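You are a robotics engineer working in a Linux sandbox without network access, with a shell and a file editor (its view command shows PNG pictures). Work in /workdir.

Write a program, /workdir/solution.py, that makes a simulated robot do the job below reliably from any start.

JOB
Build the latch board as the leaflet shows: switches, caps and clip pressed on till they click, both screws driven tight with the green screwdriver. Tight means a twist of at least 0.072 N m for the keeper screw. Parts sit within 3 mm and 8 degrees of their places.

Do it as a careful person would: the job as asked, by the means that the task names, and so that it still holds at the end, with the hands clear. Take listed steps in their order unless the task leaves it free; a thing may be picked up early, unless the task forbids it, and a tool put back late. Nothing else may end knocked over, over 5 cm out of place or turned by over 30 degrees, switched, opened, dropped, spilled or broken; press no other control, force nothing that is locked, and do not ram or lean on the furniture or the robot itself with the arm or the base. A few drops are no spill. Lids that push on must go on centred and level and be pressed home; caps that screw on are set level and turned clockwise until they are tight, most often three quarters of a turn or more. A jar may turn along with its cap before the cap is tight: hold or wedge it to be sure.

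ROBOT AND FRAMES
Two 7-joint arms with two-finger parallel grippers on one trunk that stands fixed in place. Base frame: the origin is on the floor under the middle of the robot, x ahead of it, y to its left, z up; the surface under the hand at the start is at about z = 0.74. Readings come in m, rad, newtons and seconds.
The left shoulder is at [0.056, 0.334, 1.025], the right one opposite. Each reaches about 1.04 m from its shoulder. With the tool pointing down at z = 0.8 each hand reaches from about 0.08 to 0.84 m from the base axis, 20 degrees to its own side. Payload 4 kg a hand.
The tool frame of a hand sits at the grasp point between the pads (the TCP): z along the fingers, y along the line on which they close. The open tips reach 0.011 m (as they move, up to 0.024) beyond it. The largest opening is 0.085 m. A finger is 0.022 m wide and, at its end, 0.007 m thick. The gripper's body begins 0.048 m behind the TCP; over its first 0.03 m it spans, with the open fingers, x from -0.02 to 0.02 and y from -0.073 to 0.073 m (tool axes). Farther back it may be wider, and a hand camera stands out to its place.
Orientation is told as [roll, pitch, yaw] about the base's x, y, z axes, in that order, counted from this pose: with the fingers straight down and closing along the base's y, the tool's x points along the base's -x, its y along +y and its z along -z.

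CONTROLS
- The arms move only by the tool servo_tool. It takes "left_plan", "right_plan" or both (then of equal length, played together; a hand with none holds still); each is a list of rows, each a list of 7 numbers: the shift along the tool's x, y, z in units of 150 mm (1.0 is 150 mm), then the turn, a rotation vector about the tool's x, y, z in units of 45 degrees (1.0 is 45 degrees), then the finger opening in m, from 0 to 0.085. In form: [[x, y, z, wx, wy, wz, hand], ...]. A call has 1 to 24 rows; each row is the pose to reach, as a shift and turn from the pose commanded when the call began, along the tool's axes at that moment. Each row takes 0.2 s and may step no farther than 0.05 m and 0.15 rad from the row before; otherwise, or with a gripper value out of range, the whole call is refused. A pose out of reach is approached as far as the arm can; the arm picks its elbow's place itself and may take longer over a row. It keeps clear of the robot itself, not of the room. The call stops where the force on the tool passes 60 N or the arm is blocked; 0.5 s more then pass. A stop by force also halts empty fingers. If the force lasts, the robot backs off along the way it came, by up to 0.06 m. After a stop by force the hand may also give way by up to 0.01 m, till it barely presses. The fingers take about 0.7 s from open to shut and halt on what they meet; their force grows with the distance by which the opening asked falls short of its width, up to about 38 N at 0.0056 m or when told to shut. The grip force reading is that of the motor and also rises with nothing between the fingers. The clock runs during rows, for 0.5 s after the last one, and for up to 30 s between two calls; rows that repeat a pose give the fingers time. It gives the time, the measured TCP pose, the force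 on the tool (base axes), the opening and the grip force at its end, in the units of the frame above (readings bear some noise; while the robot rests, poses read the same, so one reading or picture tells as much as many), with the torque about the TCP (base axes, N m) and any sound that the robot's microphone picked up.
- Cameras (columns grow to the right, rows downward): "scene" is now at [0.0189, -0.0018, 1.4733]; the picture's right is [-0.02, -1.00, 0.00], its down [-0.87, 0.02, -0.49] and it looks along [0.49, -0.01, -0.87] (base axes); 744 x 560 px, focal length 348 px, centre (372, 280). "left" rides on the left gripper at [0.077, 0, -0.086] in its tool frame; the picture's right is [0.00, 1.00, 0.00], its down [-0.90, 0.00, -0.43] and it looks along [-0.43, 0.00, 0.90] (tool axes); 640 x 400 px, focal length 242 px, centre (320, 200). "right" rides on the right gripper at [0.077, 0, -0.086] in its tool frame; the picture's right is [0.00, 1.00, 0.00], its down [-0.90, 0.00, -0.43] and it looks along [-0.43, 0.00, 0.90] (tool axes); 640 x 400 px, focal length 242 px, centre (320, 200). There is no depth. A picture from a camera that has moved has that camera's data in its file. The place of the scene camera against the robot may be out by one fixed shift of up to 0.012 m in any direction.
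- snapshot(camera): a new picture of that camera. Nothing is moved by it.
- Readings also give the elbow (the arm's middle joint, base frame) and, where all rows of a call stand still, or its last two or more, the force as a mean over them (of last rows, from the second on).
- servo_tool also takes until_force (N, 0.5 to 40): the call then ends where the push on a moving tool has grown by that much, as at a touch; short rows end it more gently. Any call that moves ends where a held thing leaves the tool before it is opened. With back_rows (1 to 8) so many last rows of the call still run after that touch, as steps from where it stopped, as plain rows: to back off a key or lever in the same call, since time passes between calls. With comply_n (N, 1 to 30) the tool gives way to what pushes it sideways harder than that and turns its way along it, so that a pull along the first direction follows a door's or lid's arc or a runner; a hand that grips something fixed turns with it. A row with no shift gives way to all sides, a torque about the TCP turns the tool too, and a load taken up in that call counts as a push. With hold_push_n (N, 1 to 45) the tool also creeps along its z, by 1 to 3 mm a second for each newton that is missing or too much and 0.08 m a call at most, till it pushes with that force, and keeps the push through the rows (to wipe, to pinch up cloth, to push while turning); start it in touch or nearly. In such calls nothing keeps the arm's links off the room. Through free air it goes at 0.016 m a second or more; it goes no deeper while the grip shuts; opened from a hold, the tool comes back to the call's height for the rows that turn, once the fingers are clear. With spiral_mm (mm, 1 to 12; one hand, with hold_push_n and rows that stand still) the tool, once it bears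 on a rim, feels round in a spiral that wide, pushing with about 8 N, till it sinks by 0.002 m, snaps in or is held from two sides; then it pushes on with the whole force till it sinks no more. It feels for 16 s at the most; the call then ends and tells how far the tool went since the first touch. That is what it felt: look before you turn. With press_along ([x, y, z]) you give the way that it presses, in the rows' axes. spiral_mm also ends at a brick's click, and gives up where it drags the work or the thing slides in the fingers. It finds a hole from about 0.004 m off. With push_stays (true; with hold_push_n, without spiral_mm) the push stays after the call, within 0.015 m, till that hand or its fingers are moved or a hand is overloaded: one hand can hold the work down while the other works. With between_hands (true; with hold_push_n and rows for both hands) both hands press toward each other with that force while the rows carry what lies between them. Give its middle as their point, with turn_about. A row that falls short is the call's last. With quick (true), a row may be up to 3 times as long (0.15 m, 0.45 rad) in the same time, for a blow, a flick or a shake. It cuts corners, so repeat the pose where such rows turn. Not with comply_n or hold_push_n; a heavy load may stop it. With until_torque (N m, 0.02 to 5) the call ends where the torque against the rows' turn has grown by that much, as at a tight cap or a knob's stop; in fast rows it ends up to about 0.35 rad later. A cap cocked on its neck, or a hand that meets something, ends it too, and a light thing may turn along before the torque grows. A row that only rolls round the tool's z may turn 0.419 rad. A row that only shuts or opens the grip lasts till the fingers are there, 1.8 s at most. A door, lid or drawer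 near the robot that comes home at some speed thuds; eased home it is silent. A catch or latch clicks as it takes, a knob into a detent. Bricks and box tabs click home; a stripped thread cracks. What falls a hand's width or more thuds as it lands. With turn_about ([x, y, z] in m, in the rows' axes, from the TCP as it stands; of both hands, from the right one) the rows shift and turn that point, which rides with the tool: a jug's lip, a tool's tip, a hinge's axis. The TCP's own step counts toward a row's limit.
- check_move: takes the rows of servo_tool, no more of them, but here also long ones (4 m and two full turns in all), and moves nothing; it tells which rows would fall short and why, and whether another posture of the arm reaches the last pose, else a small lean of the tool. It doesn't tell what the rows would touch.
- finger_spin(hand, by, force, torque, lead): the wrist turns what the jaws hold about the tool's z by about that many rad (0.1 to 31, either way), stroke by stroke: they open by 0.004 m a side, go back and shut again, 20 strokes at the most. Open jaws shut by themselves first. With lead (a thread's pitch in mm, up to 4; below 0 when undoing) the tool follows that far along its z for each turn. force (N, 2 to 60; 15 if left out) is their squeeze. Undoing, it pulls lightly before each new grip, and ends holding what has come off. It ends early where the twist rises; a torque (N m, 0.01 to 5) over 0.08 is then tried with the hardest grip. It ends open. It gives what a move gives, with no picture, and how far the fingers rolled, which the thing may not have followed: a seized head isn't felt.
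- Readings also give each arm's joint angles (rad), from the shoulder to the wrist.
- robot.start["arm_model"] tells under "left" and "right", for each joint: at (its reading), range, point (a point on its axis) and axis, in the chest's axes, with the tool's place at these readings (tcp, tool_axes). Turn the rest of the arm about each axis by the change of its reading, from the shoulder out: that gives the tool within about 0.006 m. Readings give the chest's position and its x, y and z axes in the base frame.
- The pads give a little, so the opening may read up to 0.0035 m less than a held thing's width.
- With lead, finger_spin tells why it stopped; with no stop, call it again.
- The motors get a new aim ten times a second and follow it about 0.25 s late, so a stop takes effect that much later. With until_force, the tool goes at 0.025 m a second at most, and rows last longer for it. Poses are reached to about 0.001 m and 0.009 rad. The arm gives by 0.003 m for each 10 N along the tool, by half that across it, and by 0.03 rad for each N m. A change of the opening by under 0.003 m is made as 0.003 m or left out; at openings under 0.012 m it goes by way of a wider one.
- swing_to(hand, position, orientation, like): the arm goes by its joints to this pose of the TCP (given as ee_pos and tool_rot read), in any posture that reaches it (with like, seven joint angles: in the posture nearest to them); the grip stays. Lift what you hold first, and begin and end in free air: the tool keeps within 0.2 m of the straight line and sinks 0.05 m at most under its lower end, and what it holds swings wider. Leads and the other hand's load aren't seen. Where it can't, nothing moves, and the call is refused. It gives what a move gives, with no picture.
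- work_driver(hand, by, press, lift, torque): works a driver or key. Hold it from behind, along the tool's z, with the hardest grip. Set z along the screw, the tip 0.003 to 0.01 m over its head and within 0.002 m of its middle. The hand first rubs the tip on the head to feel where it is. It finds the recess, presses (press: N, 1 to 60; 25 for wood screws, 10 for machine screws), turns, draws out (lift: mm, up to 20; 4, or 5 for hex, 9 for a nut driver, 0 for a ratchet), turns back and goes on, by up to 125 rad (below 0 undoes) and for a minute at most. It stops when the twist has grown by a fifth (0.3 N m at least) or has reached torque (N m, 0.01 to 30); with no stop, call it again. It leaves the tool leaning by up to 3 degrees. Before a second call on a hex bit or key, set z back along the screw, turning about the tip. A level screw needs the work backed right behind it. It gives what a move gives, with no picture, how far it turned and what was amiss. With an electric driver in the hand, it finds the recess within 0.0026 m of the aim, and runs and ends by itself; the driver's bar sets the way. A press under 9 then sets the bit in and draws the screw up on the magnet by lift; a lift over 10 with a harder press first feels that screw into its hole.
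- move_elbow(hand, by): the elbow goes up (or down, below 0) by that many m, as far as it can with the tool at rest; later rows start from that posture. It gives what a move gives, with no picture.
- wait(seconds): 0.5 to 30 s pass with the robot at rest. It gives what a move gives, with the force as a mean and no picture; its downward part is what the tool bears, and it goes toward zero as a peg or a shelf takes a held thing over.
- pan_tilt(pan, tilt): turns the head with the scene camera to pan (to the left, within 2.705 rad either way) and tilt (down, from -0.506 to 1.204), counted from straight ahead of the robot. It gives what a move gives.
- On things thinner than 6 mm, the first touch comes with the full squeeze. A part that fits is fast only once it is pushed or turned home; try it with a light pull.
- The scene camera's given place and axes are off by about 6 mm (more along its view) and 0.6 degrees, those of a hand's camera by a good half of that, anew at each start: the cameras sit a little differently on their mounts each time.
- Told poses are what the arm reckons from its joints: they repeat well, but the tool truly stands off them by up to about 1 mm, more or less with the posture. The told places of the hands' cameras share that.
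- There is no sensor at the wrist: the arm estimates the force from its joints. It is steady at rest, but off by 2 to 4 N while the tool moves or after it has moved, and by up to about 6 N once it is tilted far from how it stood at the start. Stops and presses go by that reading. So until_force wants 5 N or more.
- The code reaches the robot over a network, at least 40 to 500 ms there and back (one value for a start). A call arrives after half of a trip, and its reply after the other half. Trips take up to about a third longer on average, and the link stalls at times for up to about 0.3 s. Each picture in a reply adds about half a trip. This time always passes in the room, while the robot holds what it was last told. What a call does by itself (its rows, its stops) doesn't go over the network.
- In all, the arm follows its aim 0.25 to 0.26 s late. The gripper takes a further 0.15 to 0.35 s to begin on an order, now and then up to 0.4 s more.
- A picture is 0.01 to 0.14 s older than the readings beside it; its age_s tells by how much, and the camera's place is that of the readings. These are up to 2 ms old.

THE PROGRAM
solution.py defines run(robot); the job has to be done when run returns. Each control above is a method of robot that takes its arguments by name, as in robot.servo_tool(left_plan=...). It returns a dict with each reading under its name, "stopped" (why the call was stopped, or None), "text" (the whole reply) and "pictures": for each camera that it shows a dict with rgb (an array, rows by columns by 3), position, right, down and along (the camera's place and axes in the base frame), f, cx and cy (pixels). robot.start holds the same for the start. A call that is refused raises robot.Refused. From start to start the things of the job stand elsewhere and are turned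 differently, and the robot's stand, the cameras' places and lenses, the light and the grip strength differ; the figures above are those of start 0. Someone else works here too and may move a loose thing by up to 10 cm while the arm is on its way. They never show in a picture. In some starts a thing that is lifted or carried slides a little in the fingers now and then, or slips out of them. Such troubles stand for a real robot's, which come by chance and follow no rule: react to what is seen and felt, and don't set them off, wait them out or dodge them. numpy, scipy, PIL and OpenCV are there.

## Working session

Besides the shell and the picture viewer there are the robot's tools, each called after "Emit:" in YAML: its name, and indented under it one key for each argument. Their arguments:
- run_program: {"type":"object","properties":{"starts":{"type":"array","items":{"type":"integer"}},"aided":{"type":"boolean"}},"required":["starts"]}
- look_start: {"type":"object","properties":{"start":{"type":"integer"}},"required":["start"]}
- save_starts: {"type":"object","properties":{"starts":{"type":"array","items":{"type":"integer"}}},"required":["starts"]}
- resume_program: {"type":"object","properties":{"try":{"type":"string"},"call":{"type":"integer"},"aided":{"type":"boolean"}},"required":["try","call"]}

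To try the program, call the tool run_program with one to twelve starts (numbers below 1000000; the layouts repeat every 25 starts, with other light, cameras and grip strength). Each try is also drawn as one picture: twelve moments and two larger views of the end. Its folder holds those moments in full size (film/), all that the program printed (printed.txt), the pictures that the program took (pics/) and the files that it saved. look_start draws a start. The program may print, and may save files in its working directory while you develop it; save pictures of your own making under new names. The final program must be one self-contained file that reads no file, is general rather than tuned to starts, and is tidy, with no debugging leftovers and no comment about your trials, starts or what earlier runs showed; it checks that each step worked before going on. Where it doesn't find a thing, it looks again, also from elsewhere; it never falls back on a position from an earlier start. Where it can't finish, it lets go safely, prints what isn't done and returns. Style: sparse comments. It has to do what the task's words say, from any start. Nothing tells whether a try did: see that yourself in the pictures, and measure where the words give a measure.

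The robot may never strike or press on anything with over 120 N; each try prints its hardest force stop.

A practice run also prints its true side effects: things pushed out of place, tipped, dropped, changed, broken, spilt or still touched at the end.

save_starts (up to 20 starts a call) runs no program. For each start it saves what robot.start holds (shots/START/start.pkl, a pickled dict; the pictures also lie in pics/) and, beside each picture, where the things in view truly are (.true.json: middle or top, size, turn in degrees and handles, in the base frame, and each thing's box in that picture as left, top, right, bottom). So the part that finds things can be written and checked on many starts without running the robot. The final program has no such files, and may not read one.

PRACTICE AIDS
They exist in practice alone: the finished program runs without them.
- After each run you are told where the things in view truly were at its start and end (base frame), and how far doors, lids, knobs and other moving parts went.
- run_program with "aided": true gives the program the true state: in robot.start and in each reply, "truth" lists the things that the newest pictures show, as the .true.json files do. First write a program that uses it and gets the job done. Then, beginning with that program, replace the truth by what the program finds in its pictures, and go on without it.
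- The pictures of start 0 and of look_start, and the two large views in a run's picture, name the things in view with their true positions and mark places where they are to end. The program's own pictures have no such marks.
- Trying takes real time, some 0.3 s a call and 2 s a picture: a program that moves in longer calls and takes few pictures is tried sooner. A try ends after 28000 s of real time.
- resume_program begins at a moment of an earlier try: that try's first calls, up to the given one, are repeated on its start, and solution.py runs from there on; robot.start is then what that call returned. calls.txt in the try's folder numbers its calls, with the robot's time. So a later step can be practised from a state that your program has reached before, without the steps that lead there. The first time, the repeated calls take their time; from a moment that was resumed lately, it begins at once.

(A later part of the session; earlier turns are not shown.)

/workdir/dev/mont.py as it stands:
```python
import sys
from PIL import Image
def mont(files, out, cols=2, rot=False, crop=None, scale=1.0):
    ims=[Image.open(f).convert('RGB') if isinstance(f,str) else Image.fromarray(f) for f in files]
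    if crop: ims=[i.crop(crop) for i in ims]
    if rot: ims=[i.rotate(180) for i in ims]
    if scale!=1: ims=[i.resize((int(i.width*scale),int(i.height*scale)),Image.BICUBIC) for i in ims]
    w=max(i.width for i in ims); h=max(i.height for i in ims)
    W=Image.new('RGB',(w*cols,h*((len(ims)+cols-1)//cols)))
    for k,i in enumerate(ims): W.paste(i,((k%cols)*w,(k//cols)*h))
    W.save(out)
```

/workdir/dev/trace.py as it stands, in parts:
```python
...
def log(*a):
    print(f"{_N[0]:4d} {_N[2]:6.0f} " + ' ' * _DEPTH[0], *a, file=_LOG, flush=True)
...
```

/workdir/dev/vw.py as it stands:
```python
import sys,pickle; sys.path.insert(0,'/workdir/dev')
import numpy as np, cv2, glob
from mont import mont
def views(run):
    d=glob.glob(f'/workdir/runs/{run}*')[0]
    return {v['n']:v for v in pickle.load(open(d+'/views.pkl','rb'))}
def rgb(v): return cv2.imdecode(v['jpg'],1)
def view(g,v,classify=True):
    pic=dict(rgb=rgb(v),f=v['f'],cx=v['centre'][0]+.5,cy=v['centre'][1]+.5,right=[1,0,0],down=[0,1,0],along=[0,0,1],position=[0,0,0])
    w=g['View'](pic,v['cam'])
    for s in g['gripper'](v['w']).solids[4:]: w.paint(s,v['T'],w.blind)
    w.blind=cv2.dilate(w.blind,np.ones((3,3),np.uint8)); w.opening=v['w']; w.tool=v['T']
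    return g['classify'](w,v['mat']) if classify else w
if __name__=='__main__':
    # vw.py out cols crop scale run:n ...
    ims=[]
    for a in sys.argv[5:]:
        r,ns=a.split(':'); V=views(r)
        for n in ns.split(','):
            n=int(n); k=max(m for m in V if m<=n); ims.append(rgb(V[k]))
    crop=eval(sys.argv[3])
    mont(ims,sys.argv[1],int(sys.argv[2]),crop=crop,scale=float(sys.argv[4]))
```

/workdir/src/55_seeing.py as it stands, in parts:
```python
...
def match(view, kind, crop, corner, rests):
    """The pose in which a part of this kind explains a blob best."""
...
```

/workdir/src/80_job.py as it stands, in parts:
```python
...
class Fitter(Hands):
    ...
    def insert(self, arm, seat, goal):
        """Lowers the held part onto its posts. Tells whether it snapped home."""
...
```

View /tmp/a.png

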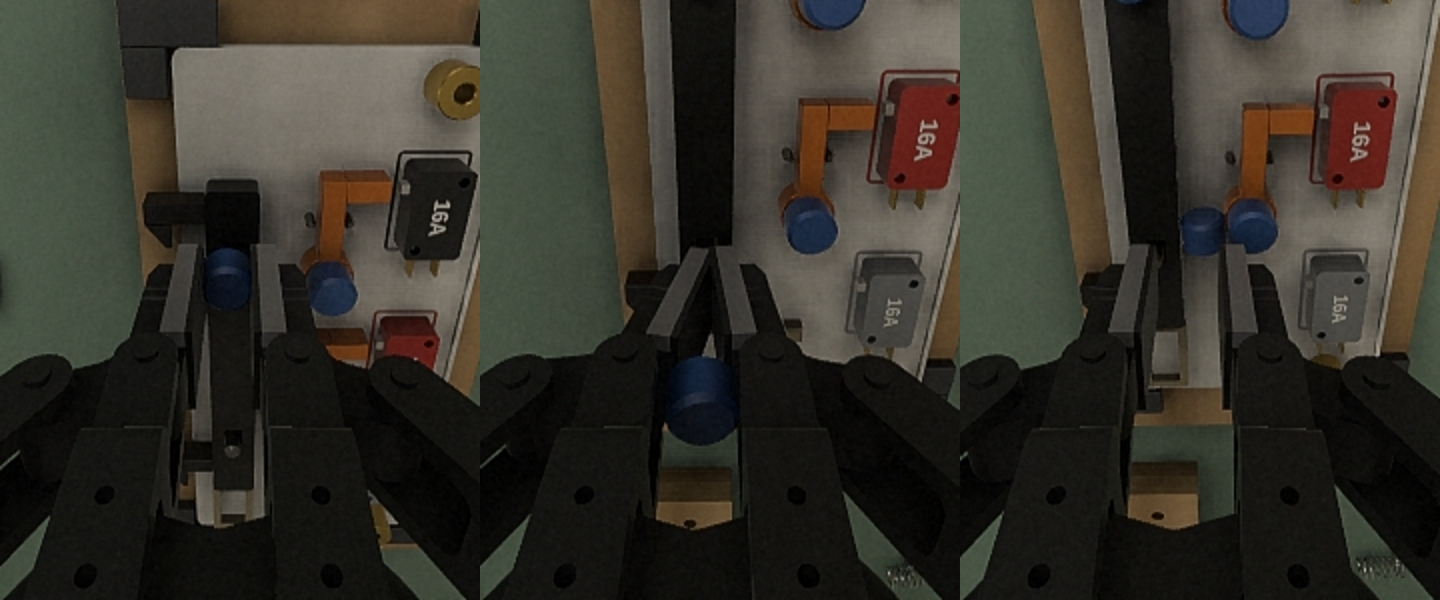

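View /tmp/b.png

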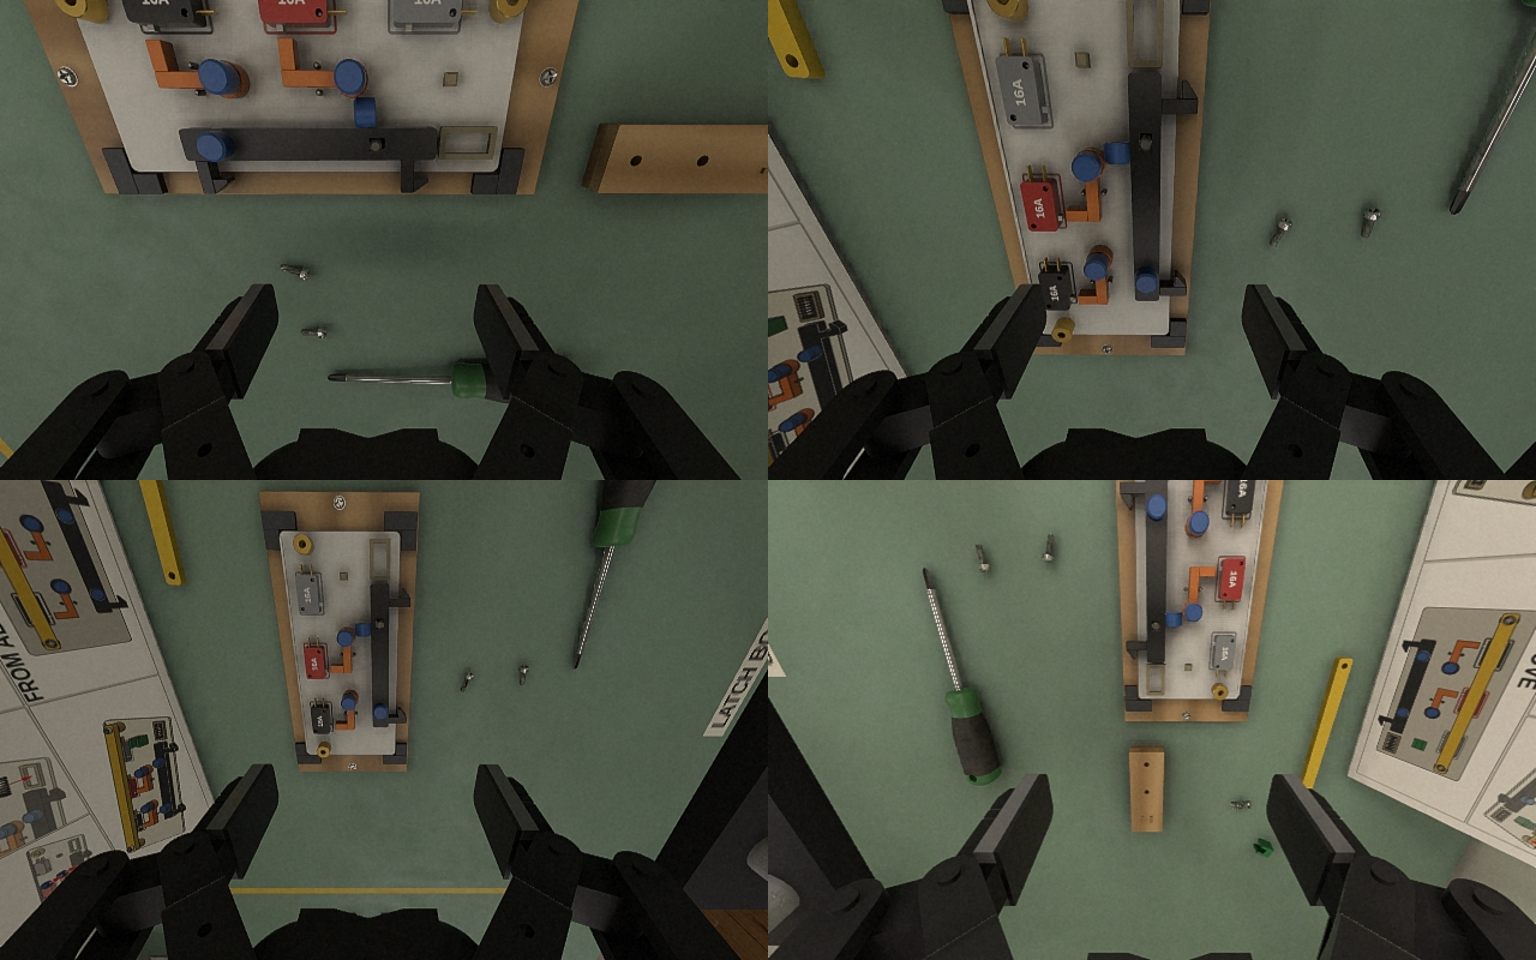

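```bash
cd /workdir; sed -n 222,236p runs/029_start50/calls.txt | cut -c1-330; cat runs/029_start50/printed.txt | tail -20; python - <<'E'
import sys; sys.path.insert(0,'dev')
from vw import *
V=views('029_start50')
for n in sorted(V):
    if 180<n<240: print(n,V[n]['arm'],round(V[n]['w']*1000,1),V[n]['load'] and V[n]['load'][0])
E
```

```text
222 369.4 s snapshot
223 373.5 s servo_tool
224 373.6 s snapshot
225 375.5 s servo_tool
226 377.0 s servo_tool
227 378.8 s servo_tool
228 380.1 s servo_tool
229 383.9 s servo_tool
230 384.0 s snapshot
231 385.1 s servo_tool
232 386.6 s servo_tool
233 403.8 s servo_tool
234 406.0 s servo_tool
235 406.9 s servo_tool
236 409.6 s servo_tool
the cap went onto its seat, but does not show clearly there
181 left 13.5 cap
187 left 19.2 None
190 right 26.0 None
196 right 13.5 cap
203 right 19.2 None
208 left 26.5 None
215 left 13.5 cap
222 left 19.2 None
224 left 26.5 None
230 left 11.7 cap
238 left 16.9 None
```

```bash
cd /workdir; grep -n "measure_hold" runs/029_*/log.txt runs/02[0-8]_*/log.txt | awk '{print}' | grep -v "found 0\.[0-9] \|found 0 " | cut -c1-170 | head -40; grep -h "!!" runs/029_*/log.txt | sed 's/^ *[0-9]* *[0-9]* *//' | sort | uniq -c | sort -rn
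```

```text
runs/029_start50/log.txt:96: 132    204    = measure_hold pic132 found 1.5 d[-2.1  1.8  0. ] r[ 0.1 -0.1 -2.6]
runs/029_start50/log.txt:237: 262    454    = measure_hold pic262 found 1.0 d[-1.3  0.5  0. ] r[ 0.   0.5 -0.9]
runs/029_start52/log.txt:279: 314    529    = measure_hold pic314 found 1.1 d[-1.3  0.2 -0.1] r[0.  0.1 0.2]
runs/029_start52/log.txt:305: 343    581    = measure_hold pic343 found 1.1 d[-1.   0.2  2.8] r[-0.   0.4 -1. ]
runs/029_start52/log.txt:334: 369    626    = measure_hold pic369 found 1.1 d[-2.   0.1  1.1] r[ 0.  -0.3  0. ]
runs/029_start53/log.txt:681: 818   1642    = measure_hold pic818 found 1.0 d[ 0.6 -0.3 -2.7] r[ 0.  -0.2  0.1]
runs/029_start60/log.txt:108: 160    254    = measure_hold pic160 found 1.0 d[-1.2  0.1  0. ] r[ 0.1 -0.9 -0.2]
runs/029_start60/log.txt:219: 264    425    = measure_hold pic264 found 1.1 d[-1.3 -0.3 -0.1] r[-0.   0.1  1. ]
runs/020_start0/log.txt:11:  51     93    = measure_hold pic51 found 0.528 d[-0.  -0.1  0.4] r[0.  0.5 0.7]
runs/020_start0/log.txt:15:  53     96    = measure_hold pic53 found 0.563 d[-0.1  0.3  0.2] r[ 0.   0.7 -0.6]
runs/020_start0/log.txt:37:  72    127    = measure_hold pic72 found 0.518 d[-0.6 -0.2 -0. ] r[ 0.1 -0.1 -0.1]
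runs/020_start0/log.txt:64:  94    166    = measure_hold pic94 found 0.542 d[ 0.3 -0.2  0. ] r[0.  0.3 0.1]
runs/020_start0/log.txt:68:  96    170    = measure_hold pic96 found 0.377 d[-0.   0.1  0. ] r[0.  0.3 0.2]
runs/020_start0/log.txt:90: 116    205    = measure_hold pic116 found 0.777 d[-0.7  0.   0.2] r[-0.1  0.6  0.2]
runs/020_start0/log.txt:94: 118    209    = measure_hold pic118 found 0.615 d[-0.  -0.1  0.2] r[-0.1  0.4  0.2]
runs/020_start0/log.txt:109: 131    231    = measure_hold pic131 found 0.609 d[ 0.2  1.4 -0.1] r[ 0.4 -0.6 -4.3]
runs/020_start0/log.txt:119: 145    263    = measure_hold pic145 found 0.54 d[ 0.6 -0.1  0.2] r[-0.1 -0.1  0.6]
runs/020_start0/log.txt:123: 147    266    = measure_hold pic147 found 0.501 d[-0.1 -0.1  0.1] r[-0.  -0.1 -0.2]
runs/020_start0/log.txt:138: 160    292    = measure_hold pic160 found 0.698 d[-0.5  0.   0.3] r[ 0.  -0.3  0.1]
runs/020_start0/log.txt:142: 162    296    = measure_hold pic162 found 0.638 d[ 0.  -0.   0.2] r[ 0. -0. -0.]
runs/020_start0/log.txt:157: 174    317    = measure_hold pic174 found 0.581 d[-0.5  0.1 -0. ] r[ 0. -0.  0.]
runs/020_start0/log.txt:161: 176    321    = measure_hold pic176 found 0.533 d[ 0.1 -0.1 -0.1] r[-0.  -0.1  0. ]
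runs/020_start0/log.txt:178: 192    357    = measure_hold pic192 found 0.606 d[-1. -0. -0.] r[ 0.  -0.1  0. ]
runs/020_start0/log.txt:182: 194    360    = measure_hold pic194 found 0.494 d[ 0. -0.  0.] r[0.  0.3 0. ]
runs/020_start0/log.txt:198: 209    388    = measure_hold pic209 found 0.579 d[-0.3  0.1  0. ] r[ 0.  -0.1  0. ]
runs/020_start0/log.txt:202: 211    391    = measure_hold pic211 found 0.534 d[ 0.1 -0.1 -0. ] r[ 0.  -0.2  0. ]
runs/020_start0/log.txt:218: 225    414    = measure_hold pic225 found 0.638 d[-0.1  0.  -0. ] r[ 0.  -0.5  0. ]
runs/020_start0/log.txt:222: 227    417    = measure_hold pic227 found 0.413 d[ 0.1 -0.   0. ] r[-0.   0.1 -0. ]
runs/020_start0/log.txt:252: 251    469    = measure_hold pic251 found 0.664 d[ 0.1 -0.2  0.1] r[-0.1  0.4 -1. ]
runs/020_start0/log.txt:272: 267    501    = measure_hold pic267 found 0.509 d[ 0.  -0.1  0.1] r[-0.   0.4  0.3]
runs/020_start0/log.txt:282: 281    533    = measure_hold pic281 found 0.476 d[-0.2  0.   0. ] r[ 0.1 -0.1 -0. ]
runs/020_start0/log.txt:286: 283    538    = measure_hold pic283 found 0.351 d[-0. -0.  0.] r[-0.   0.2  0.1]
runs/020_start0/log.txt:322: 315    598    = measure_hold pic315 found 0.676 d[ 0.3  0.1 -0.4] r[-0.   0.9 -0.9]
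runs/020_start0/log.txt:332: 329    628    = measure_hold pic329 found 0.728 d[ 0.1  0.1 -0.2] r[-0.   0.6  0. ]
runs/020_start0/log.txt:336: 331    633    = measure_hold pic331 found 0.741 d[-0.  -0.1 -0.1] r[0.  0.1 0. ]
runs/020_start0/log.txt:401: 388    759     = measure_hold pic388 found 0.553 d[1.2 0.2 0.4] r[ 0.  -0.6  0.1]
runs/020_start0/log.txt:411: 403    796    = measure_hold pic403 found 0.575 d[-0.7 -1.1 -0. ] r[ 0.1  0.2 -0.1]
runs/020_start0/log.txt:444: 445    946    = measure_hold pic445 found 0.576 d[-1.8  0.7 -0.1] r[-0.2  0.1  0. ]
runs/020_start0/log.txt:456: 453    966    = measure_hold pic453 found 0.619 d[-0.3  0.   0. ] r[-0.1 -0.1 -0. ]
runs/020_start0/log.txt:468: 460    976    = measure_hold pic460 found 0.599 d[0. 0. 0.] r[-0.   0.1 -0. ]
      7 !! take Trouble the screw lies where no grasp reaches it
      7 !! shove Trouble the screw lies where no grasp reaches it
      7 !! install Trouble the screw lies where no grasp reaches it
      6 !! hand_over Trouble the second hand did not close on the screwdriver
      6 !! fetch_driver Trouble the second hand did not close on the screwdriver
      6 !! drive Trouble the second hand did not close on the screwdriver
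      5 !! take Trouble the black switch lies where no grasp reaches it
      5 !! shove Trouble the black switch lies where no grasp reaches it
      5 !! install Trouble the black switch lies where no grasp reaches it
      4 !! inspect Trouble a place could not be looked at
      2 !! true_up Dropped the screwdriver slipped out
      2 !! line_up Trouble the screwdriver does not show where the hand should hold it
      2 !! fetch_driver Dropped the screwdriver slipped out
      2 !! drive Trouble the screwdriver does not show where the hand should hold it
      2 !! drive Dropped the screwdriver slipped out
      1 !! take Trouble the fingers met something beside the spring
      1 !! take Trouble the fingers did not close on the black switch as they should
      1 !! take Trouble the clip could not be taken
      1 !! take Trouble no black switch was found
      1 !! pick Trouble the fingers met something beside the spring
      1 !! pick Trouble the fingers did not close on the black switch as they should
      1 !! install Trouble the fingers met something beside the spring
      1 !! install Trouble the fingers did not close on the black switch as they should
      1 !! install Trouble the clip could not be taken
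      1 !! install Trouble no black switch was found
      1 !! install Dropped the screw slipped out
      1 !! install Dropped the black switch slipped out
      1 !! insert Dropped the screw slipped out
      1 !! insert Dropped the black switch slipped out
      1 !! find Trouble no black switch was found
      1 !! drive Trouble the screw does not follow the screwdriver
```

```bash
cd /workdir; cut -c1-200 runs/029_start59/log.txt | head -120
```

```text
   1      0  survey 
  44     61  install  <black switch -58,30>
  44     61   take  black switch ..
  44     61    = find (<black switch r0 [458.   10.1] yaw128 s1.00>)
  44     61    = plan <T L w17/29 lean5 roll0 st0.0 ->-1 g[-0.   0.  21.2]>
  48     79    = approach <black switch r0 [457.6   9.8] yaw127 s1.00>
  48     79    pick  <black switch r0 [457.6   9.8] yaw127 s1.00> <T L w17/29 lean5 roll0 st0.0 ->-1 g[-0.   0.  21.2]>
  50     83     . l 6 {'until_force': 6} [456.9   9.5 764.3] F [-1.4 -0.6 -1. ] Mz0.31 w28.8 stopped in row 6 (left hand): FORCE
  52     86    !! pick Trouble the fingers did not close on the black switch as they should
  52     86   !! take Trouble the fingers did not close on the black switch as they should
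  52     86  !! install Trouble the fingers did not close on the black switch as they should
  52     86  recover  the fingers did not close on the black switch as they should
  53     88  install  <black switch -58,30>
  53     88   take  black switch ..
  53     88    = find (<black switch r0 [457.6   9.8] yaw127 s1.00>)
  53     88    = plan <T R w17/29 lean10 roll0 st0.0 ->-1 g[-0.   0.  22.1]>
  56     96    = approach None
  56     96    = find (<black switch r0 [484.6  84.1] yaw136 s0.80>)
  56     96    = plan <T L w17/29 lean5 roll0 st0.0 ->-1 g[-0.   0.  21.2]>
  59    105    = approach <black switch r0 [483.4  85.4] yaw134 s1.06>
  59    105    pick  <black switch r0 [483.4  85.4] yaw134 s1.06> <T L w17/29 lean5 roll0 st0.0 ->-1 g[-0.   0.  21.2]>
  61    109     . l 5 {'until_force': 6} [482.4  85.3 764.4] F [-0.4 -0.8 -0.6] Mz0.29 w28.8 stopped in row 5 (left hand): FORCE
  63    112   = take <T L w17/29 lean5 roll0 st0.0 ->-1 g[-0.   0.  21.2]>
  63    112   insert  L <black switch -58,30> [673.5  28.1 750.4][  0.  -0. -90.]
  64    114    . l 21  [569.8  57.  815.2] F [-1.1 -1.4 -1.1] Mz0.22 w0.0 stopped in row 9 (left hand): the held thing left the tool
  64    114   !! insert Dropped the black switch slipped out
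  64    114  !! install Dropped the black switch slipped out
  64    114  recover  the black switch slipped out
  64    114   search  black switch [571.1  58.8 740. ] (0.26 0.2 0.26)
  64    114    inspect  [571.1  58.8 740. ] 0.26 ()
  66    117    = inspect pic66
  66    117    inspect  [571.1  58.8 740. ] 0.2 (pic66)
  69    128    = inspect pic69
  69    128    inspect  [571.1  58.8 740. ] 0.26 (pic66 pic69)
  72    137    = inspect pic72
  72    137   = search True
  72    137  install  <black switch -58,30>
  72    137   take  black switch ..
  72    137    = find (<black switch r2 [544.9  62.4] yaw-144 s0.70>)
  72    137    = plan None
  72    137    lose  <black switch r2 [544.9  62.4] yaw-144 s0.70>
  72    137     search  black switch [544.9  62.4 749.8] (0.26 0.2 0.26)
  72    137      inspect  [544.9  62.4 749.8] 0.26 ()
  74    139      = inspect pic74
  74    139     = search True
  74    139    = find (<black switch r2 [545.   62.5] yaw-144 s0.68>)
  74    139    = plan None
  74    139    shove  <black switch r2 [545.   62.5] yaw-144 s0.68> ..
  74    139     = plan None
  74    139     = plan None
  74    139     = plan None
  74    139     = plan None
  74    139     = plan None
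  74    139     = plan None
  74    139     = plan None
  74    139     = plan None
  74    139     = plan None
  74    139     = plan None
  74    139     = plan None
  74    139     = plan None
  74    139     = plan None
  74    139     = plan None
  74    139     = plan None
  74    139     = plan None
  74    139     = plan None
  74    139     = plan None
  74    139     = plan None
  74    139     = plan None
  74    139     = plan None
  74    139     = plan None
  74    139     = plan None
  74    139    !! shove Trouble the black switch lies where no grasp reaches it
  74    139   !! take Trouble the black switch lies where no grasp reaches it
  74    139  !! install Trouble the black switch lies where no grasp reaches it
  74    139  recover  the black switch lies where no grasp reaches it
  74    139  install  <black switch -58,30>
  74    139   take  black switch ..
  74    139     search  black switch [547.   63.6 740. ] (0.181 0.181)
  74    139      inspect  [547.   63.6 740. ] 0.181 ()
  76    144      = inspect pic76
  76    144     = search True
  76    144    = find (<black switch r2 [544.5  62.4] yaw-144 s0.68>)
  76    144    = plan None
  76    144    lose  <black switch r2 [544.5  62.4] yaw-144 s0.68>
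  76    144     search  black switch [544.5  62.4 749.8] (0.26 0.2 0.26)
  76    144      inspect  [544.5  62.4 749.8] 0.26 ()
  78    147      = inspect pic78
  78    147     = search True
  78    147    = find (<black switch r2 [545.1  62.7] yaw-144 s0.68>)
  78    147    = plan None
  78    147    shove  <black switch r2 [545.1  62.7] yaw-144 s0.68> ..
  78    147     = plan None
  78    147     = plan None
  78    147     = plan None
  78    147     = plan None
  78    147     = plan None
  78    147     = plan None
  78    147     = plan None
  78    147     = plan None
  78    147     = plan None
  78    147     = plan None
  78    147     = plan None
  78    147     = plan None
  78    147     = plan None
  78    147     = plan None
  78    147     = plan None
  78    147     = plan None
  78    147     = plan None
  78    147     = plan None
  78    147     = plan None
  78    147     = plan None
  78    147     = plan None
  78    147     = plan None
  78    147     = plan None
  78    147    !! shove Trouble the black switch lies where no grasp reaches it
  78    147   !! take Trouble the black switch lies where no grasp reaches it
  78    147  !! install Trouble the black switch lies where no grasp reaches it
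  78    147  recover  the black switch lies where no grasp reaches it
  78    147  install  <black switch -58,30>
  78    147   take  black switch ..
```

```bash
cd /workdir; python dev/vw.py /tmp/a.png 2 None 1.2 029_start59:48,56,76,78; python - <<'E'
import sys; sys.path.insert(0,'dev')
from vw import *
V=views('029_start59')
for n in (48,56,76,78):
    print(n,[t for t in V[n]['truth'] if 'black' in t['name']])
E
sed -n 48,53p runs/029_start59/calls.txt; grep -n -i "else\|moved" runs/029_start59/printed.txt | head
```

```text
48 [{'name': 'black microswitch', 'centre': [0.458, 0.01, 0.745], 'size': [0.037, 0.02, 0.01], 'yaw': 127.0, 'tilt': 0, 'foot_top_z': [0.74, 0.75]}]
56 [{'name': 'black microswitch', 'centre': [0.484, 0.085, 0.745], 'size': [0.037, 0.02, 0.01], 'yaw': 135.0, 'tilt': 0, 'foot_top_z': [0.74, 0.75]}]
76 [{'name': 'black microswitch', 'centre': [0.542, 0.06, 0.75], 'size': [0.037, 0.02, 0.01], 'yaw': -144.0, 'tilt': 90, 'foot_top_z': [0.74, 0.759]}]
78 [{'name': 'black microswitch', 'centre': [0.542, 0.06, 0.75], 'size': [0.037, 0.02, 0.01], 'yaw': -144.0, 'tilt': 90, 'foot_top_z': [0.74, 0.759]}]
48 79.0 s snapshot
49 81.2 s servo_tool
50 83.1 s servo_tool
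51 84.6 s servo_tool
52 86.5 s servo_tool
53 87.5 s servo_tool
```

View /tmp/a.png

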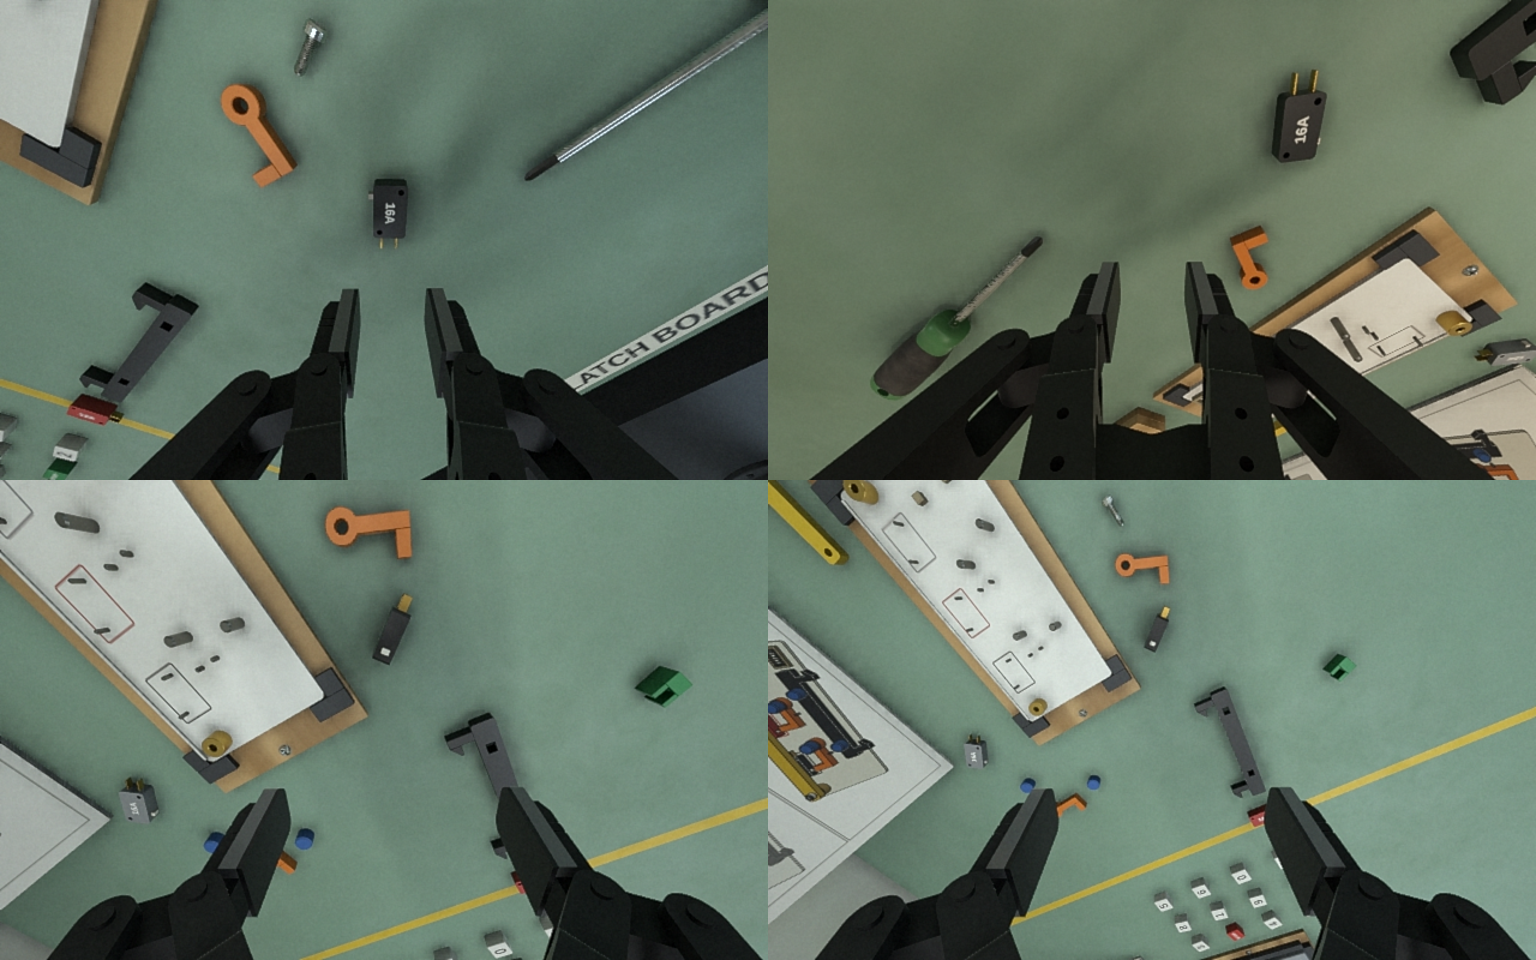

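```bash
cd /workdir; python - <<'E'
import glob,re
tot={}
for f in sorted(glob.glob('runs/*/log.txt')):
    L=open(f).read().split('\n'); last=None; picks=0; ev=[]
    for l in L:
        m=re.match(r'\s*(\d+)\s+(\d+)\s+(.*)',l)
        if not m: continue
        n,t,s=int(m[1]),int(m[2]),m[3]
        if s.startswith('pick '): last=(n,t,s[6:30]); picks+=1
        if 'left the tool' in s or 'slid in the' in s and s.startswith('!! insert'):
            ev.append(f"   call {n} (+{n-last[0] if last else '?'}) dt {t-last[1] if last else '?'} pick#{picks} {last and last[2]} :: {s[:70]}")
    if picks>8 or ev: print(f,picks); print('\n'.join(ev)) if ev else 0
E
```

```text
runs/019_start0/log.txt 4
   call 114 (+6) dt 11 pick#4 <cam lever r0 [416.1 222 :: . l 14  [615.9 129.5 812.4] F [ 0.5 -0.6  0.5] Mz0.00 w17.2 stopped in
runs/019_start3/log.txt 10
runs/020_start0/log.txt 20
runs/020_start2/log.txt 19
runs/020_start3/log.txt 20
   call 434 (+6) dt 13 pick#19 <screwdriver r0 [388.4   :: . r 24  [454.9  -7.2 878.1] F [ 1.3 -0.7  2.1] Mz-0.06 w0.0 stopped in
runs/020_start5/log.txt 18
runs/021_start0/log.txt 20
runs/021_start6/log.txt 20
runs/021_start7/log.txt 15
runs/024_start1/log.txt 19
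runs/024_start4/log.txt 22
   call 375 (+5) dt 10 pick#17 <screw r0 [767.9 -72.2]  :: . l 17  [483.1   6.2 818.3] F [ 0.7 -1.7  1.2] Mz-0.09 w0.0 stopped in
   call 425 (+25) dt 49 pick#19 <screwdriver r0 [ 494.4  :: . l 24  [527.2  55.9 933. ] F [-0.8  0.5  0.6] Mz0.06 w0.0 stopped in 
   call 487 (+20) dt 36 pick#20 <screwdriver r0 [376.8 - :: . l 9  [479.8  34.4 925.8] F [-0.2 -1.   0.8] Mz0.03 w0.0 stopped in r
   call 754 (+123) dt 317 pick#22 <screwdriver r0 [ 495.9  :: . l 10  [ 493.2 -152.7  826.8] F [-1.  -0.6 -0.1] Mz0.01 w0.0 stopped 
runs/024_start7/log.txt 23
   call 154 (+7) dt 14 pick#7 <latch slide r0 [673.9 2 :: !! insert Trouble the latch slide slid in the fingers
   call 391 (+4) dt 8 pick#20 <screwdriver r0 [ 528.8  :: . r 3  [ 529.3 -119.1  816.5] F [ 0.9  0.6 -1.5] Mz0.00 w0.0 stopped i
   call 516 (+6) dt 10 pick#22 <screwdriver r0 [ 532.7  :: . l 10  [479.7   4.1 903.7] F [-4.7  0.6 -0.1] Mz0.52 w0.0 stopped in 
runs/028_start7/log.txt 2
   call 269 (+217) dt 541 pick#1 <screwdriver r0 [ 530.5  :: . l 21  [554.1   7.  917.2] F [-2.7  0.9 -0.9] Mz0.11 w0.0 stopped in 
runs/029_start50/log.txt 19
runs/029_start52/log.txt 20
runs/029_start53/log.txt 26
   call 447 (+21) dt 39 pick#19 <screwdriver r0 [390.    :: . l 9  [499.8  35.5 894.2] F [0.5 1.8 1.4] Mz0.15 w0.0 stopped in row 
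   call 736 (+263) dt 591 pick#20 <screwdriver r0 [525.1   :: . l 7  [498.6  34.9 894.6] F [-0.9  1.1  0.5] Mz0.31 w0.0 stopped in r
runs/029_start55/log.txt 19
runs/029_start56/log.txt 19
runs/029_start58/log.txt 19
runs/029_start59/log.txt 2
   call 64 (+5) dt 9 pick#2 <black switch r0 [483.4  :: . l 21  [569.8  57.  815.2] F [-1.1 -1.4 -1.1] Mz0.22 w0.0 stopped in 
runs/029_start60/log.txt 20
runs/029_start61/log.txt 17
   call 359 (+5) dt 11 pick#17 <screw r0 [ 579.1 -458.8 :: . r 21  [ 674.  -244.6  818.5] F [0.4 0.6 0.7] Mz0.34 w0.0 stopped in 
```

```bash
cd /workdir; grep -n "install  <keeper bar" runs/029_start60/log.txt; awk '/install  <keeper bar/{p=1} p{print; c++} c>75{exit}' runs/029_start60/log.txt | cut -c1-200
```

```text
289: 323    530  install  <keeper bar 0,30>
 323    530  install  <keeper bar 0,30>
 323    530   take  keeper bar ..
 323    530    = find (<keeper bar r0 [ 742.2 -114.8] yaw-96 s1.00>)
 323    530    = plan <T R w12/24 lean15 roll0 st0.2 ->-1 g[-0.   0.  24.1]>
 325    533    = approach <keeper bar r0 [ 742.3 -115.3] yaw-96 s1.04>
 325    533    pick  <keeper bar r0 [ 742.3 -115.3] yaw-96 s1.04> <T R w12/24 lean15 roll0 st0.2 ->-1 g[-0.   0.  24.1]>
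 327    537     . r 6 {'until_force': 6} [ 741.5 -121.7  765.1] F [-0.2 -0.2  4.7] Mz0.07 w24.7 
 329    539   = take <T R w12/24 lean15 roll0 st0.2 ->-1 g[-0.   0.  24.1]>
 329    539   insert  R <keeper bar 0,30> [675.2 -29.8 760.3][  0.   -0.1 -90. ]
 331    541      truth in hand [-0.4 -0.6 -0.2] tilt 1
 331    541    = measure_hold pic331 found 0.2 d[-0.2  0.1 -0.1] r[-0.   0.4  0.1]
 331    541    = measure_board (pic331) found 0.648 d[ 1.7  2.1 -1.2] r[-0.  -0.   0.6]
 333    544    . r 5 {'until_force': 6} [677.3 -33.8 791.3] F [0.3 0.5 1.3] Mz0.16 w12.5 stopped in row 3 (right hand): FORCE
 334    561    . r 3 {'hold_push_n': 10, 'spiral_mm': 3} [678.1 -39.7 785.8] F [-0.2  1.2  2.3] Mz0.11 w12.5 the right tool went since the first touch: [0.0004, -0.0061, -0.0054] | stopped in row 3 (r
 334    561   = insert False
 337    564    = measure_board (pic337) found 0.281 d[-2.  -2.4 -0.1] r[-0.   0.  -0.7]
 337    564   = verify pic337 NONE
 337    564   inspect  [674.8 -30.1 759. ] 0.19 (pic337)
 341    574   = inspect pic341
 341    574    = measure_board (pic341) found 0.506 d[-2.4 -1.7  0.6] r[-0.  0.  0.]
 341    574   = verify pic341 NONE
 341    574   inspect  [672.5 -31.8 759.7] 0.19 (pic337 pic341)
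 346    585   = inspect pic346
 346    585    = measure_board (pic346) found 0.738 d[0.6 1.7 0.1] r[ 0.  -0.  -0.1]
 346    585   = verify pic346 NONE
 346    585   search  keeper bar [673.  -30.1 759.8] (0.26 0.26)
 346    585    inspect  [673.  -30.1 759.8] 0.26 ()
 348    588    = inspect pic348
 348    588    inspect  [673.  -30.1 759.8] 0.26 (pic348)
 352    598    = inspect pic352
 352    598   = search False
 352    598  install  <screw -94,30>
 352    598   take  screw ..
 352    598    = find (<screw r0 [ 785.6 -108.1] yaw90 s0.86> <screw r0 [ 697.7 -175.4] yaw8 s0.76> <screw r0 [417.5 -46.9] yaw-137 s0.89>)
 352    598    = plan None
 352    598    = plan <T R w8/13 lean19 roll0 st0.4 ->0 g[ 7.5  0.  21.6]>
 354    602     . l 0 {'hand': 'left', 'by': 0.009984383377156788} [501.2 252.6 935.1] F [ 0.5 -3.2  1.8] Mz-0.06 w85.3 
 358    611     lose  <screw r0 [ 697.7 -175.4] yaw8 s0.76>
 358    611      search  screw [ 697.7 -175.4  743.4] (0.26 0.2 0.26)
 358    611       inspect  [ 697.7 -175.4  743.4] 0.26 ()
 360    614       = inspect pic360
 360    614       inspect  [ 697.7 -175.4  743.4] 0.2 (pic360)
 362    618       = inspect pic362
 362    618       inspect  [ 697.7 -175.4  743.4] 0.26 (pic360 pic362)
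 364    622       = inspect pic364
 364    622      = search False
 364    622    = approach None
 364    622    = find (<screw r0 [ 785.6 -107.5] yaw84 s0.85> <screw r0 [417.1 -46.2] yaw-127 s0.84>)
 364    622    = plan <T R w8/20 lean34 roll0 st0.7 ->0 g[-8.   0.  21.8]>
 366    627    = approach <screw r0 [ 786.3 -108.4] yaw82 s0.91>
 366    627    pick  <screw r0 [ 786.3 -108.4] yaw82 s0.91> <T R w8/20 lean34 roll0 st0.6 ->0 g[-8.   0.  21.8]>
 368    631     . r 6 {'until_force': 6} [ 786.9 -106.5  765.4] F [-0.2 -0.4  5.8] Mz0.06 w20.0 
 370    633    lay_down  R [471.5  16.5 744.3][-109.1   14.4  127.7] 0
 372    639     . r 6 {'until_force': 6} [475.2  15.7 765.7] F [0.  1.1 1.7] Mz0.10 w8.8 stopped in row 6 (right hand): FORCE
 375    642    = find (<screw r0 [477.1  15. ] yaw165 s0.91> <screw r0 [417.1 -46.2] yaw-127 s0.84>)
 375    642    = plan <T L w8/20 lean1 roll0 st0.0 ->-1 g[-6.5  0.  20.9]>
 379    652    = approach <screw r0 [477.6  14.3] yaw165 s0.94>
 379    652    pick  <screw r0 [477.6  14.3] yaw165 s0.94> <T L w8/20 lean1 roll0 st0.0 ->-1 g[-6.5  0.  20.9]>
 381    656     . l 6 {'until_force': 6} [463.2  18.2 764.8] F [-1.1 -1.   0.4] Mz-0.06 w19.5 stopped in row 6 (left hand): FORCE
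 383    660   = take <T L w8/20 lean1 roll0 st0.0 ->-1 g[-6.5  0.  20.9]>
 383    660   insert  L <screw -94,30> [673.3  63.9 772.7][  0.   -0.1 -90.1]
 385    665    . l 0 {'hand': 'left', 'by': 0.06161480333537483} [549.5  44.3 818.3] F [ 1.  -2.3 -0.1] Mz-0.17 w8.8 
 387    668    . l 0 {'hand': 'left', 'by': 0.03475433806952554} [623.3  67.1 822.2] F [ 2.  -1.9 -1.3] Mz-0.51 w8.8 
 389    670      truth in hand [0.4 1.4 0.1] tilt 0
 389    670    = measure_hold pic389 found 0.3 d[ 0.4 -0.2  0.1] r[0.  0.2 0.2]
 389    670    = measure_board (pic389) found 0.395 d[-0.5 -0.8  0.2] r[-0.   0.   0.3]
 389    670    thread_bar  L <screw -94,30> pic389 [672.6  82.2 785.7][ 76.8 -76.4  64.2]
 391    673     . l 5 {'until_force': 5} [672.7  81.1 797.5] F [ 2.1 -2.5 -0.1] Mz-0.48 w8.8 stopped in row 4 (left hand): FORCE
 393    676     . l 5 {'until_force': 5} [672.4  79.6 797.1] F [ 3.2 -2.7 -0.7] Mz-0.69 w8.8 stopped in row 4 (left hand): FORCE
 395    679     . l 5 {'until_force': 5} [672.1  82.  797.4] F [ 2.  -1.8  0.5] Mz-0.56 w8.8 stopped in row 4 (left hand): FORCE
 397    682     . l 5 {'until_force': 5} [671.1  80.4 790.6] F [ 1.5 -1.9  1.1] Mz-0.52 w8.8 
 398    683    = thread_bar [671.4  81.5 785.7][ 76.8 -76.4  64.2]
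 399    684    . l 5 {'until_force': 6} [671.6  81.6 789.2] F [ 2.4 -2.6  1.8] Mz-0.58 w8.8 stopped in row 5 (left hand): FORCE
 400    694    . l 3 {'hold_push_n': 5, 'spiral_mm': 3} [673.5  84.  785.8] F [ 4.1 -4.7  0.9] Mz-0.69 w8.8 the left tool went since the first touch: [0.0017, 0.0024, -0.0033] | stopped in row 3 (left
 400    694   = insert False
 403    696    = measure_board (pic403) found 0.489 d[0.2 0.8 0. ] r[-0.   0.  -0.2]
```

```bash
cd /workdir; python dev/vw.py /tmp/a.png 2 None 1.2 029_start60:331,337,341,346; grep "measure_board" runs/029_start60/log.txt | head -40 | cut -c1-120 | awk '{print $1,$5,$7,$8,$9,$10,$11}' | tr '\n' ';'; grep "  insert " runs/029_start60/log.txt | cut -c1-120
```

```text
64 (pic64) 0.754 d[ 0. 0.2 -0.4];69 (pic69) 0.756 d[ 0.3 -0.3 -0.1];75 (pic75) 0.766 d[ 0.1 -0.4 -0.2];83 (pic83) 0.694 d[ 0.3 0.2 -0.6];88 (pic88) 0.729 d[0.1 0.1 0.3] r[-0.;94 (pic94) 0.733 d[-0.1 0. 0.2] r[-0.;121 (pic121) 0.77 d[-0.4 0.9 -1.3] r[;126 (pic126) 0.766 d[ 0. 0.7 -0.3];132 (pic132) 0.768 d[-0.1 -0.3 -0.1] r[;144 (pic144) 0.727 d[ 0.4 -1.2 2.1];149 (pic149) 0.743 d[-0.3 -0. -0.5] r[-0.;160 (pic160) 0.73 d[-0.3 -0.2 0.3] r[;165 (pic165) 0.737 d[ 0.1 0.3 -0.5];173 (pic173) 0.724 d[0.1 0.2 0.4] r[;178 (pic178) 0.73 d[-1. -0.2 -0.1] r[-0.;188 (pic188) 0.67 d[-0.1 0.8 0. ];195 (pic195) 0.696 d[ 1.2 -0.2 0.;201 (pic201) 0.689 d[ 0.1 -0.1 0.;210 (pic210) 0.706 d[-0. -0.4 -0.2] r[;218 (pic218) 0.718 d[-0.4 -0.5 -0.1] r[;226 (pic226) 0.771 d[-0.3 0.4 0.3] r[-0.;233 (pic233) 0.787 d[ 0.8 -0.1 0.;242 (pic242) 0.624 d[ 0.4 -0.2 0.3];249 (pic249) 0.635 d[-0.3 -0.4 0. ];255 (pic255) 0.64 d[-1. 0.9 -0.1] r[-0.;277 (pic277) 0.763 d[-0.1 0.7 -1.6] r[-0.;284 (pic284) 0.774 d[ 0.6 0.7 -0.1];314 (pic314) 0.787 d[ 0.2 -0.1 -0.1];323 (pic323) 0.261 d[ 1.6 -0.6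 0.1];331 (pic331) 0.648 d[ 1.7 2.1 -1.2];337 (pic337) 0.281 d[-2. -2.4 -0.1] r[-0.;341 (pic341) 0.506 d[-2.4 -1.7 0.6] r[-0.;346 (pic346) 0.738 d[0.6 1.7 0.1] r[;389 (pic389) 0.395 d[-0.5 -0.8 0.2] r[-0.;403 (pic403) 0.489 d[0.2 0.8 0. ];418 (pic418) 0.657 d[0.6 0.4 0.2] r[;425 (pic425) 0.633 d[ 0.4 -0.8 0.1];466 (pic463 found 0.542 d[-1.2 1.5 -0.3];466 (pic463 found 0.547 d[-0. -0. -0.1];466 (pic466) 0.717 d[ 0. 0. -0.1];  61     94   insert  L <black switch -58,30> [673.4  27.5 751.2][ -0.  -0. -90.]
  81    124   insert  L <red switch 0,30> [673.7 -31.1 750.6][ -0.   -0.  -90.1]
 119    186   insert  R <grey switch 58,30> [674.1 -88.8 750.5][ -0.   -0.1 -90. ]
 142    224   insert  L <cam lever -36,0> [643.7   6.6 748.7][  0.   -0.1 -90. ]
 158    249   insert  L <cam lever 24,0> [644.  -54.6 750.4][  0.   -0.1 -89.8]
 171    270   insert  L <latch slide 0,-30> [613.7 -30.6 750.2][  0.   -0.1 -89.9]
 185    295   insert  L <cap -36,0> [642.9   5.4 759.6][  0.   -0.1 -90.1]
 208    333   insert  L <cap 24,0> [644.1 -54.1 759.7][  0.1   0.1 134.9]
 224    363   insert  L <cap -45,-30> [613.5  13.9 759.3][  0.   -0.1 -89.8]
 240    389   insert  L <cap 35,-30> [613.9 -65.8 759.7][   0.    -0.1 -105.1]
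 275    445   insert  R <clip 72,0> [ 642.9 -102.6  751. ][ 0.1  0.  89.8]
 312    515   insert  R <spring 84,-30> [ 613.4 -113.2  757.7][  0.   -0.1 -90. ]
 329    539   insert  R <keeper bar 0,30> [675.2 -29.8 760.3][  0.   -0.1 -90. ]
 383    660   insert  L <screw -94,30> [673.3  63.9 772.7][  0.   -0.1 -90.1]
 415    716   insert  R <screw 94,30> [ 672.6 -124.1  773.1][ 0.1  0.  89.9]
```

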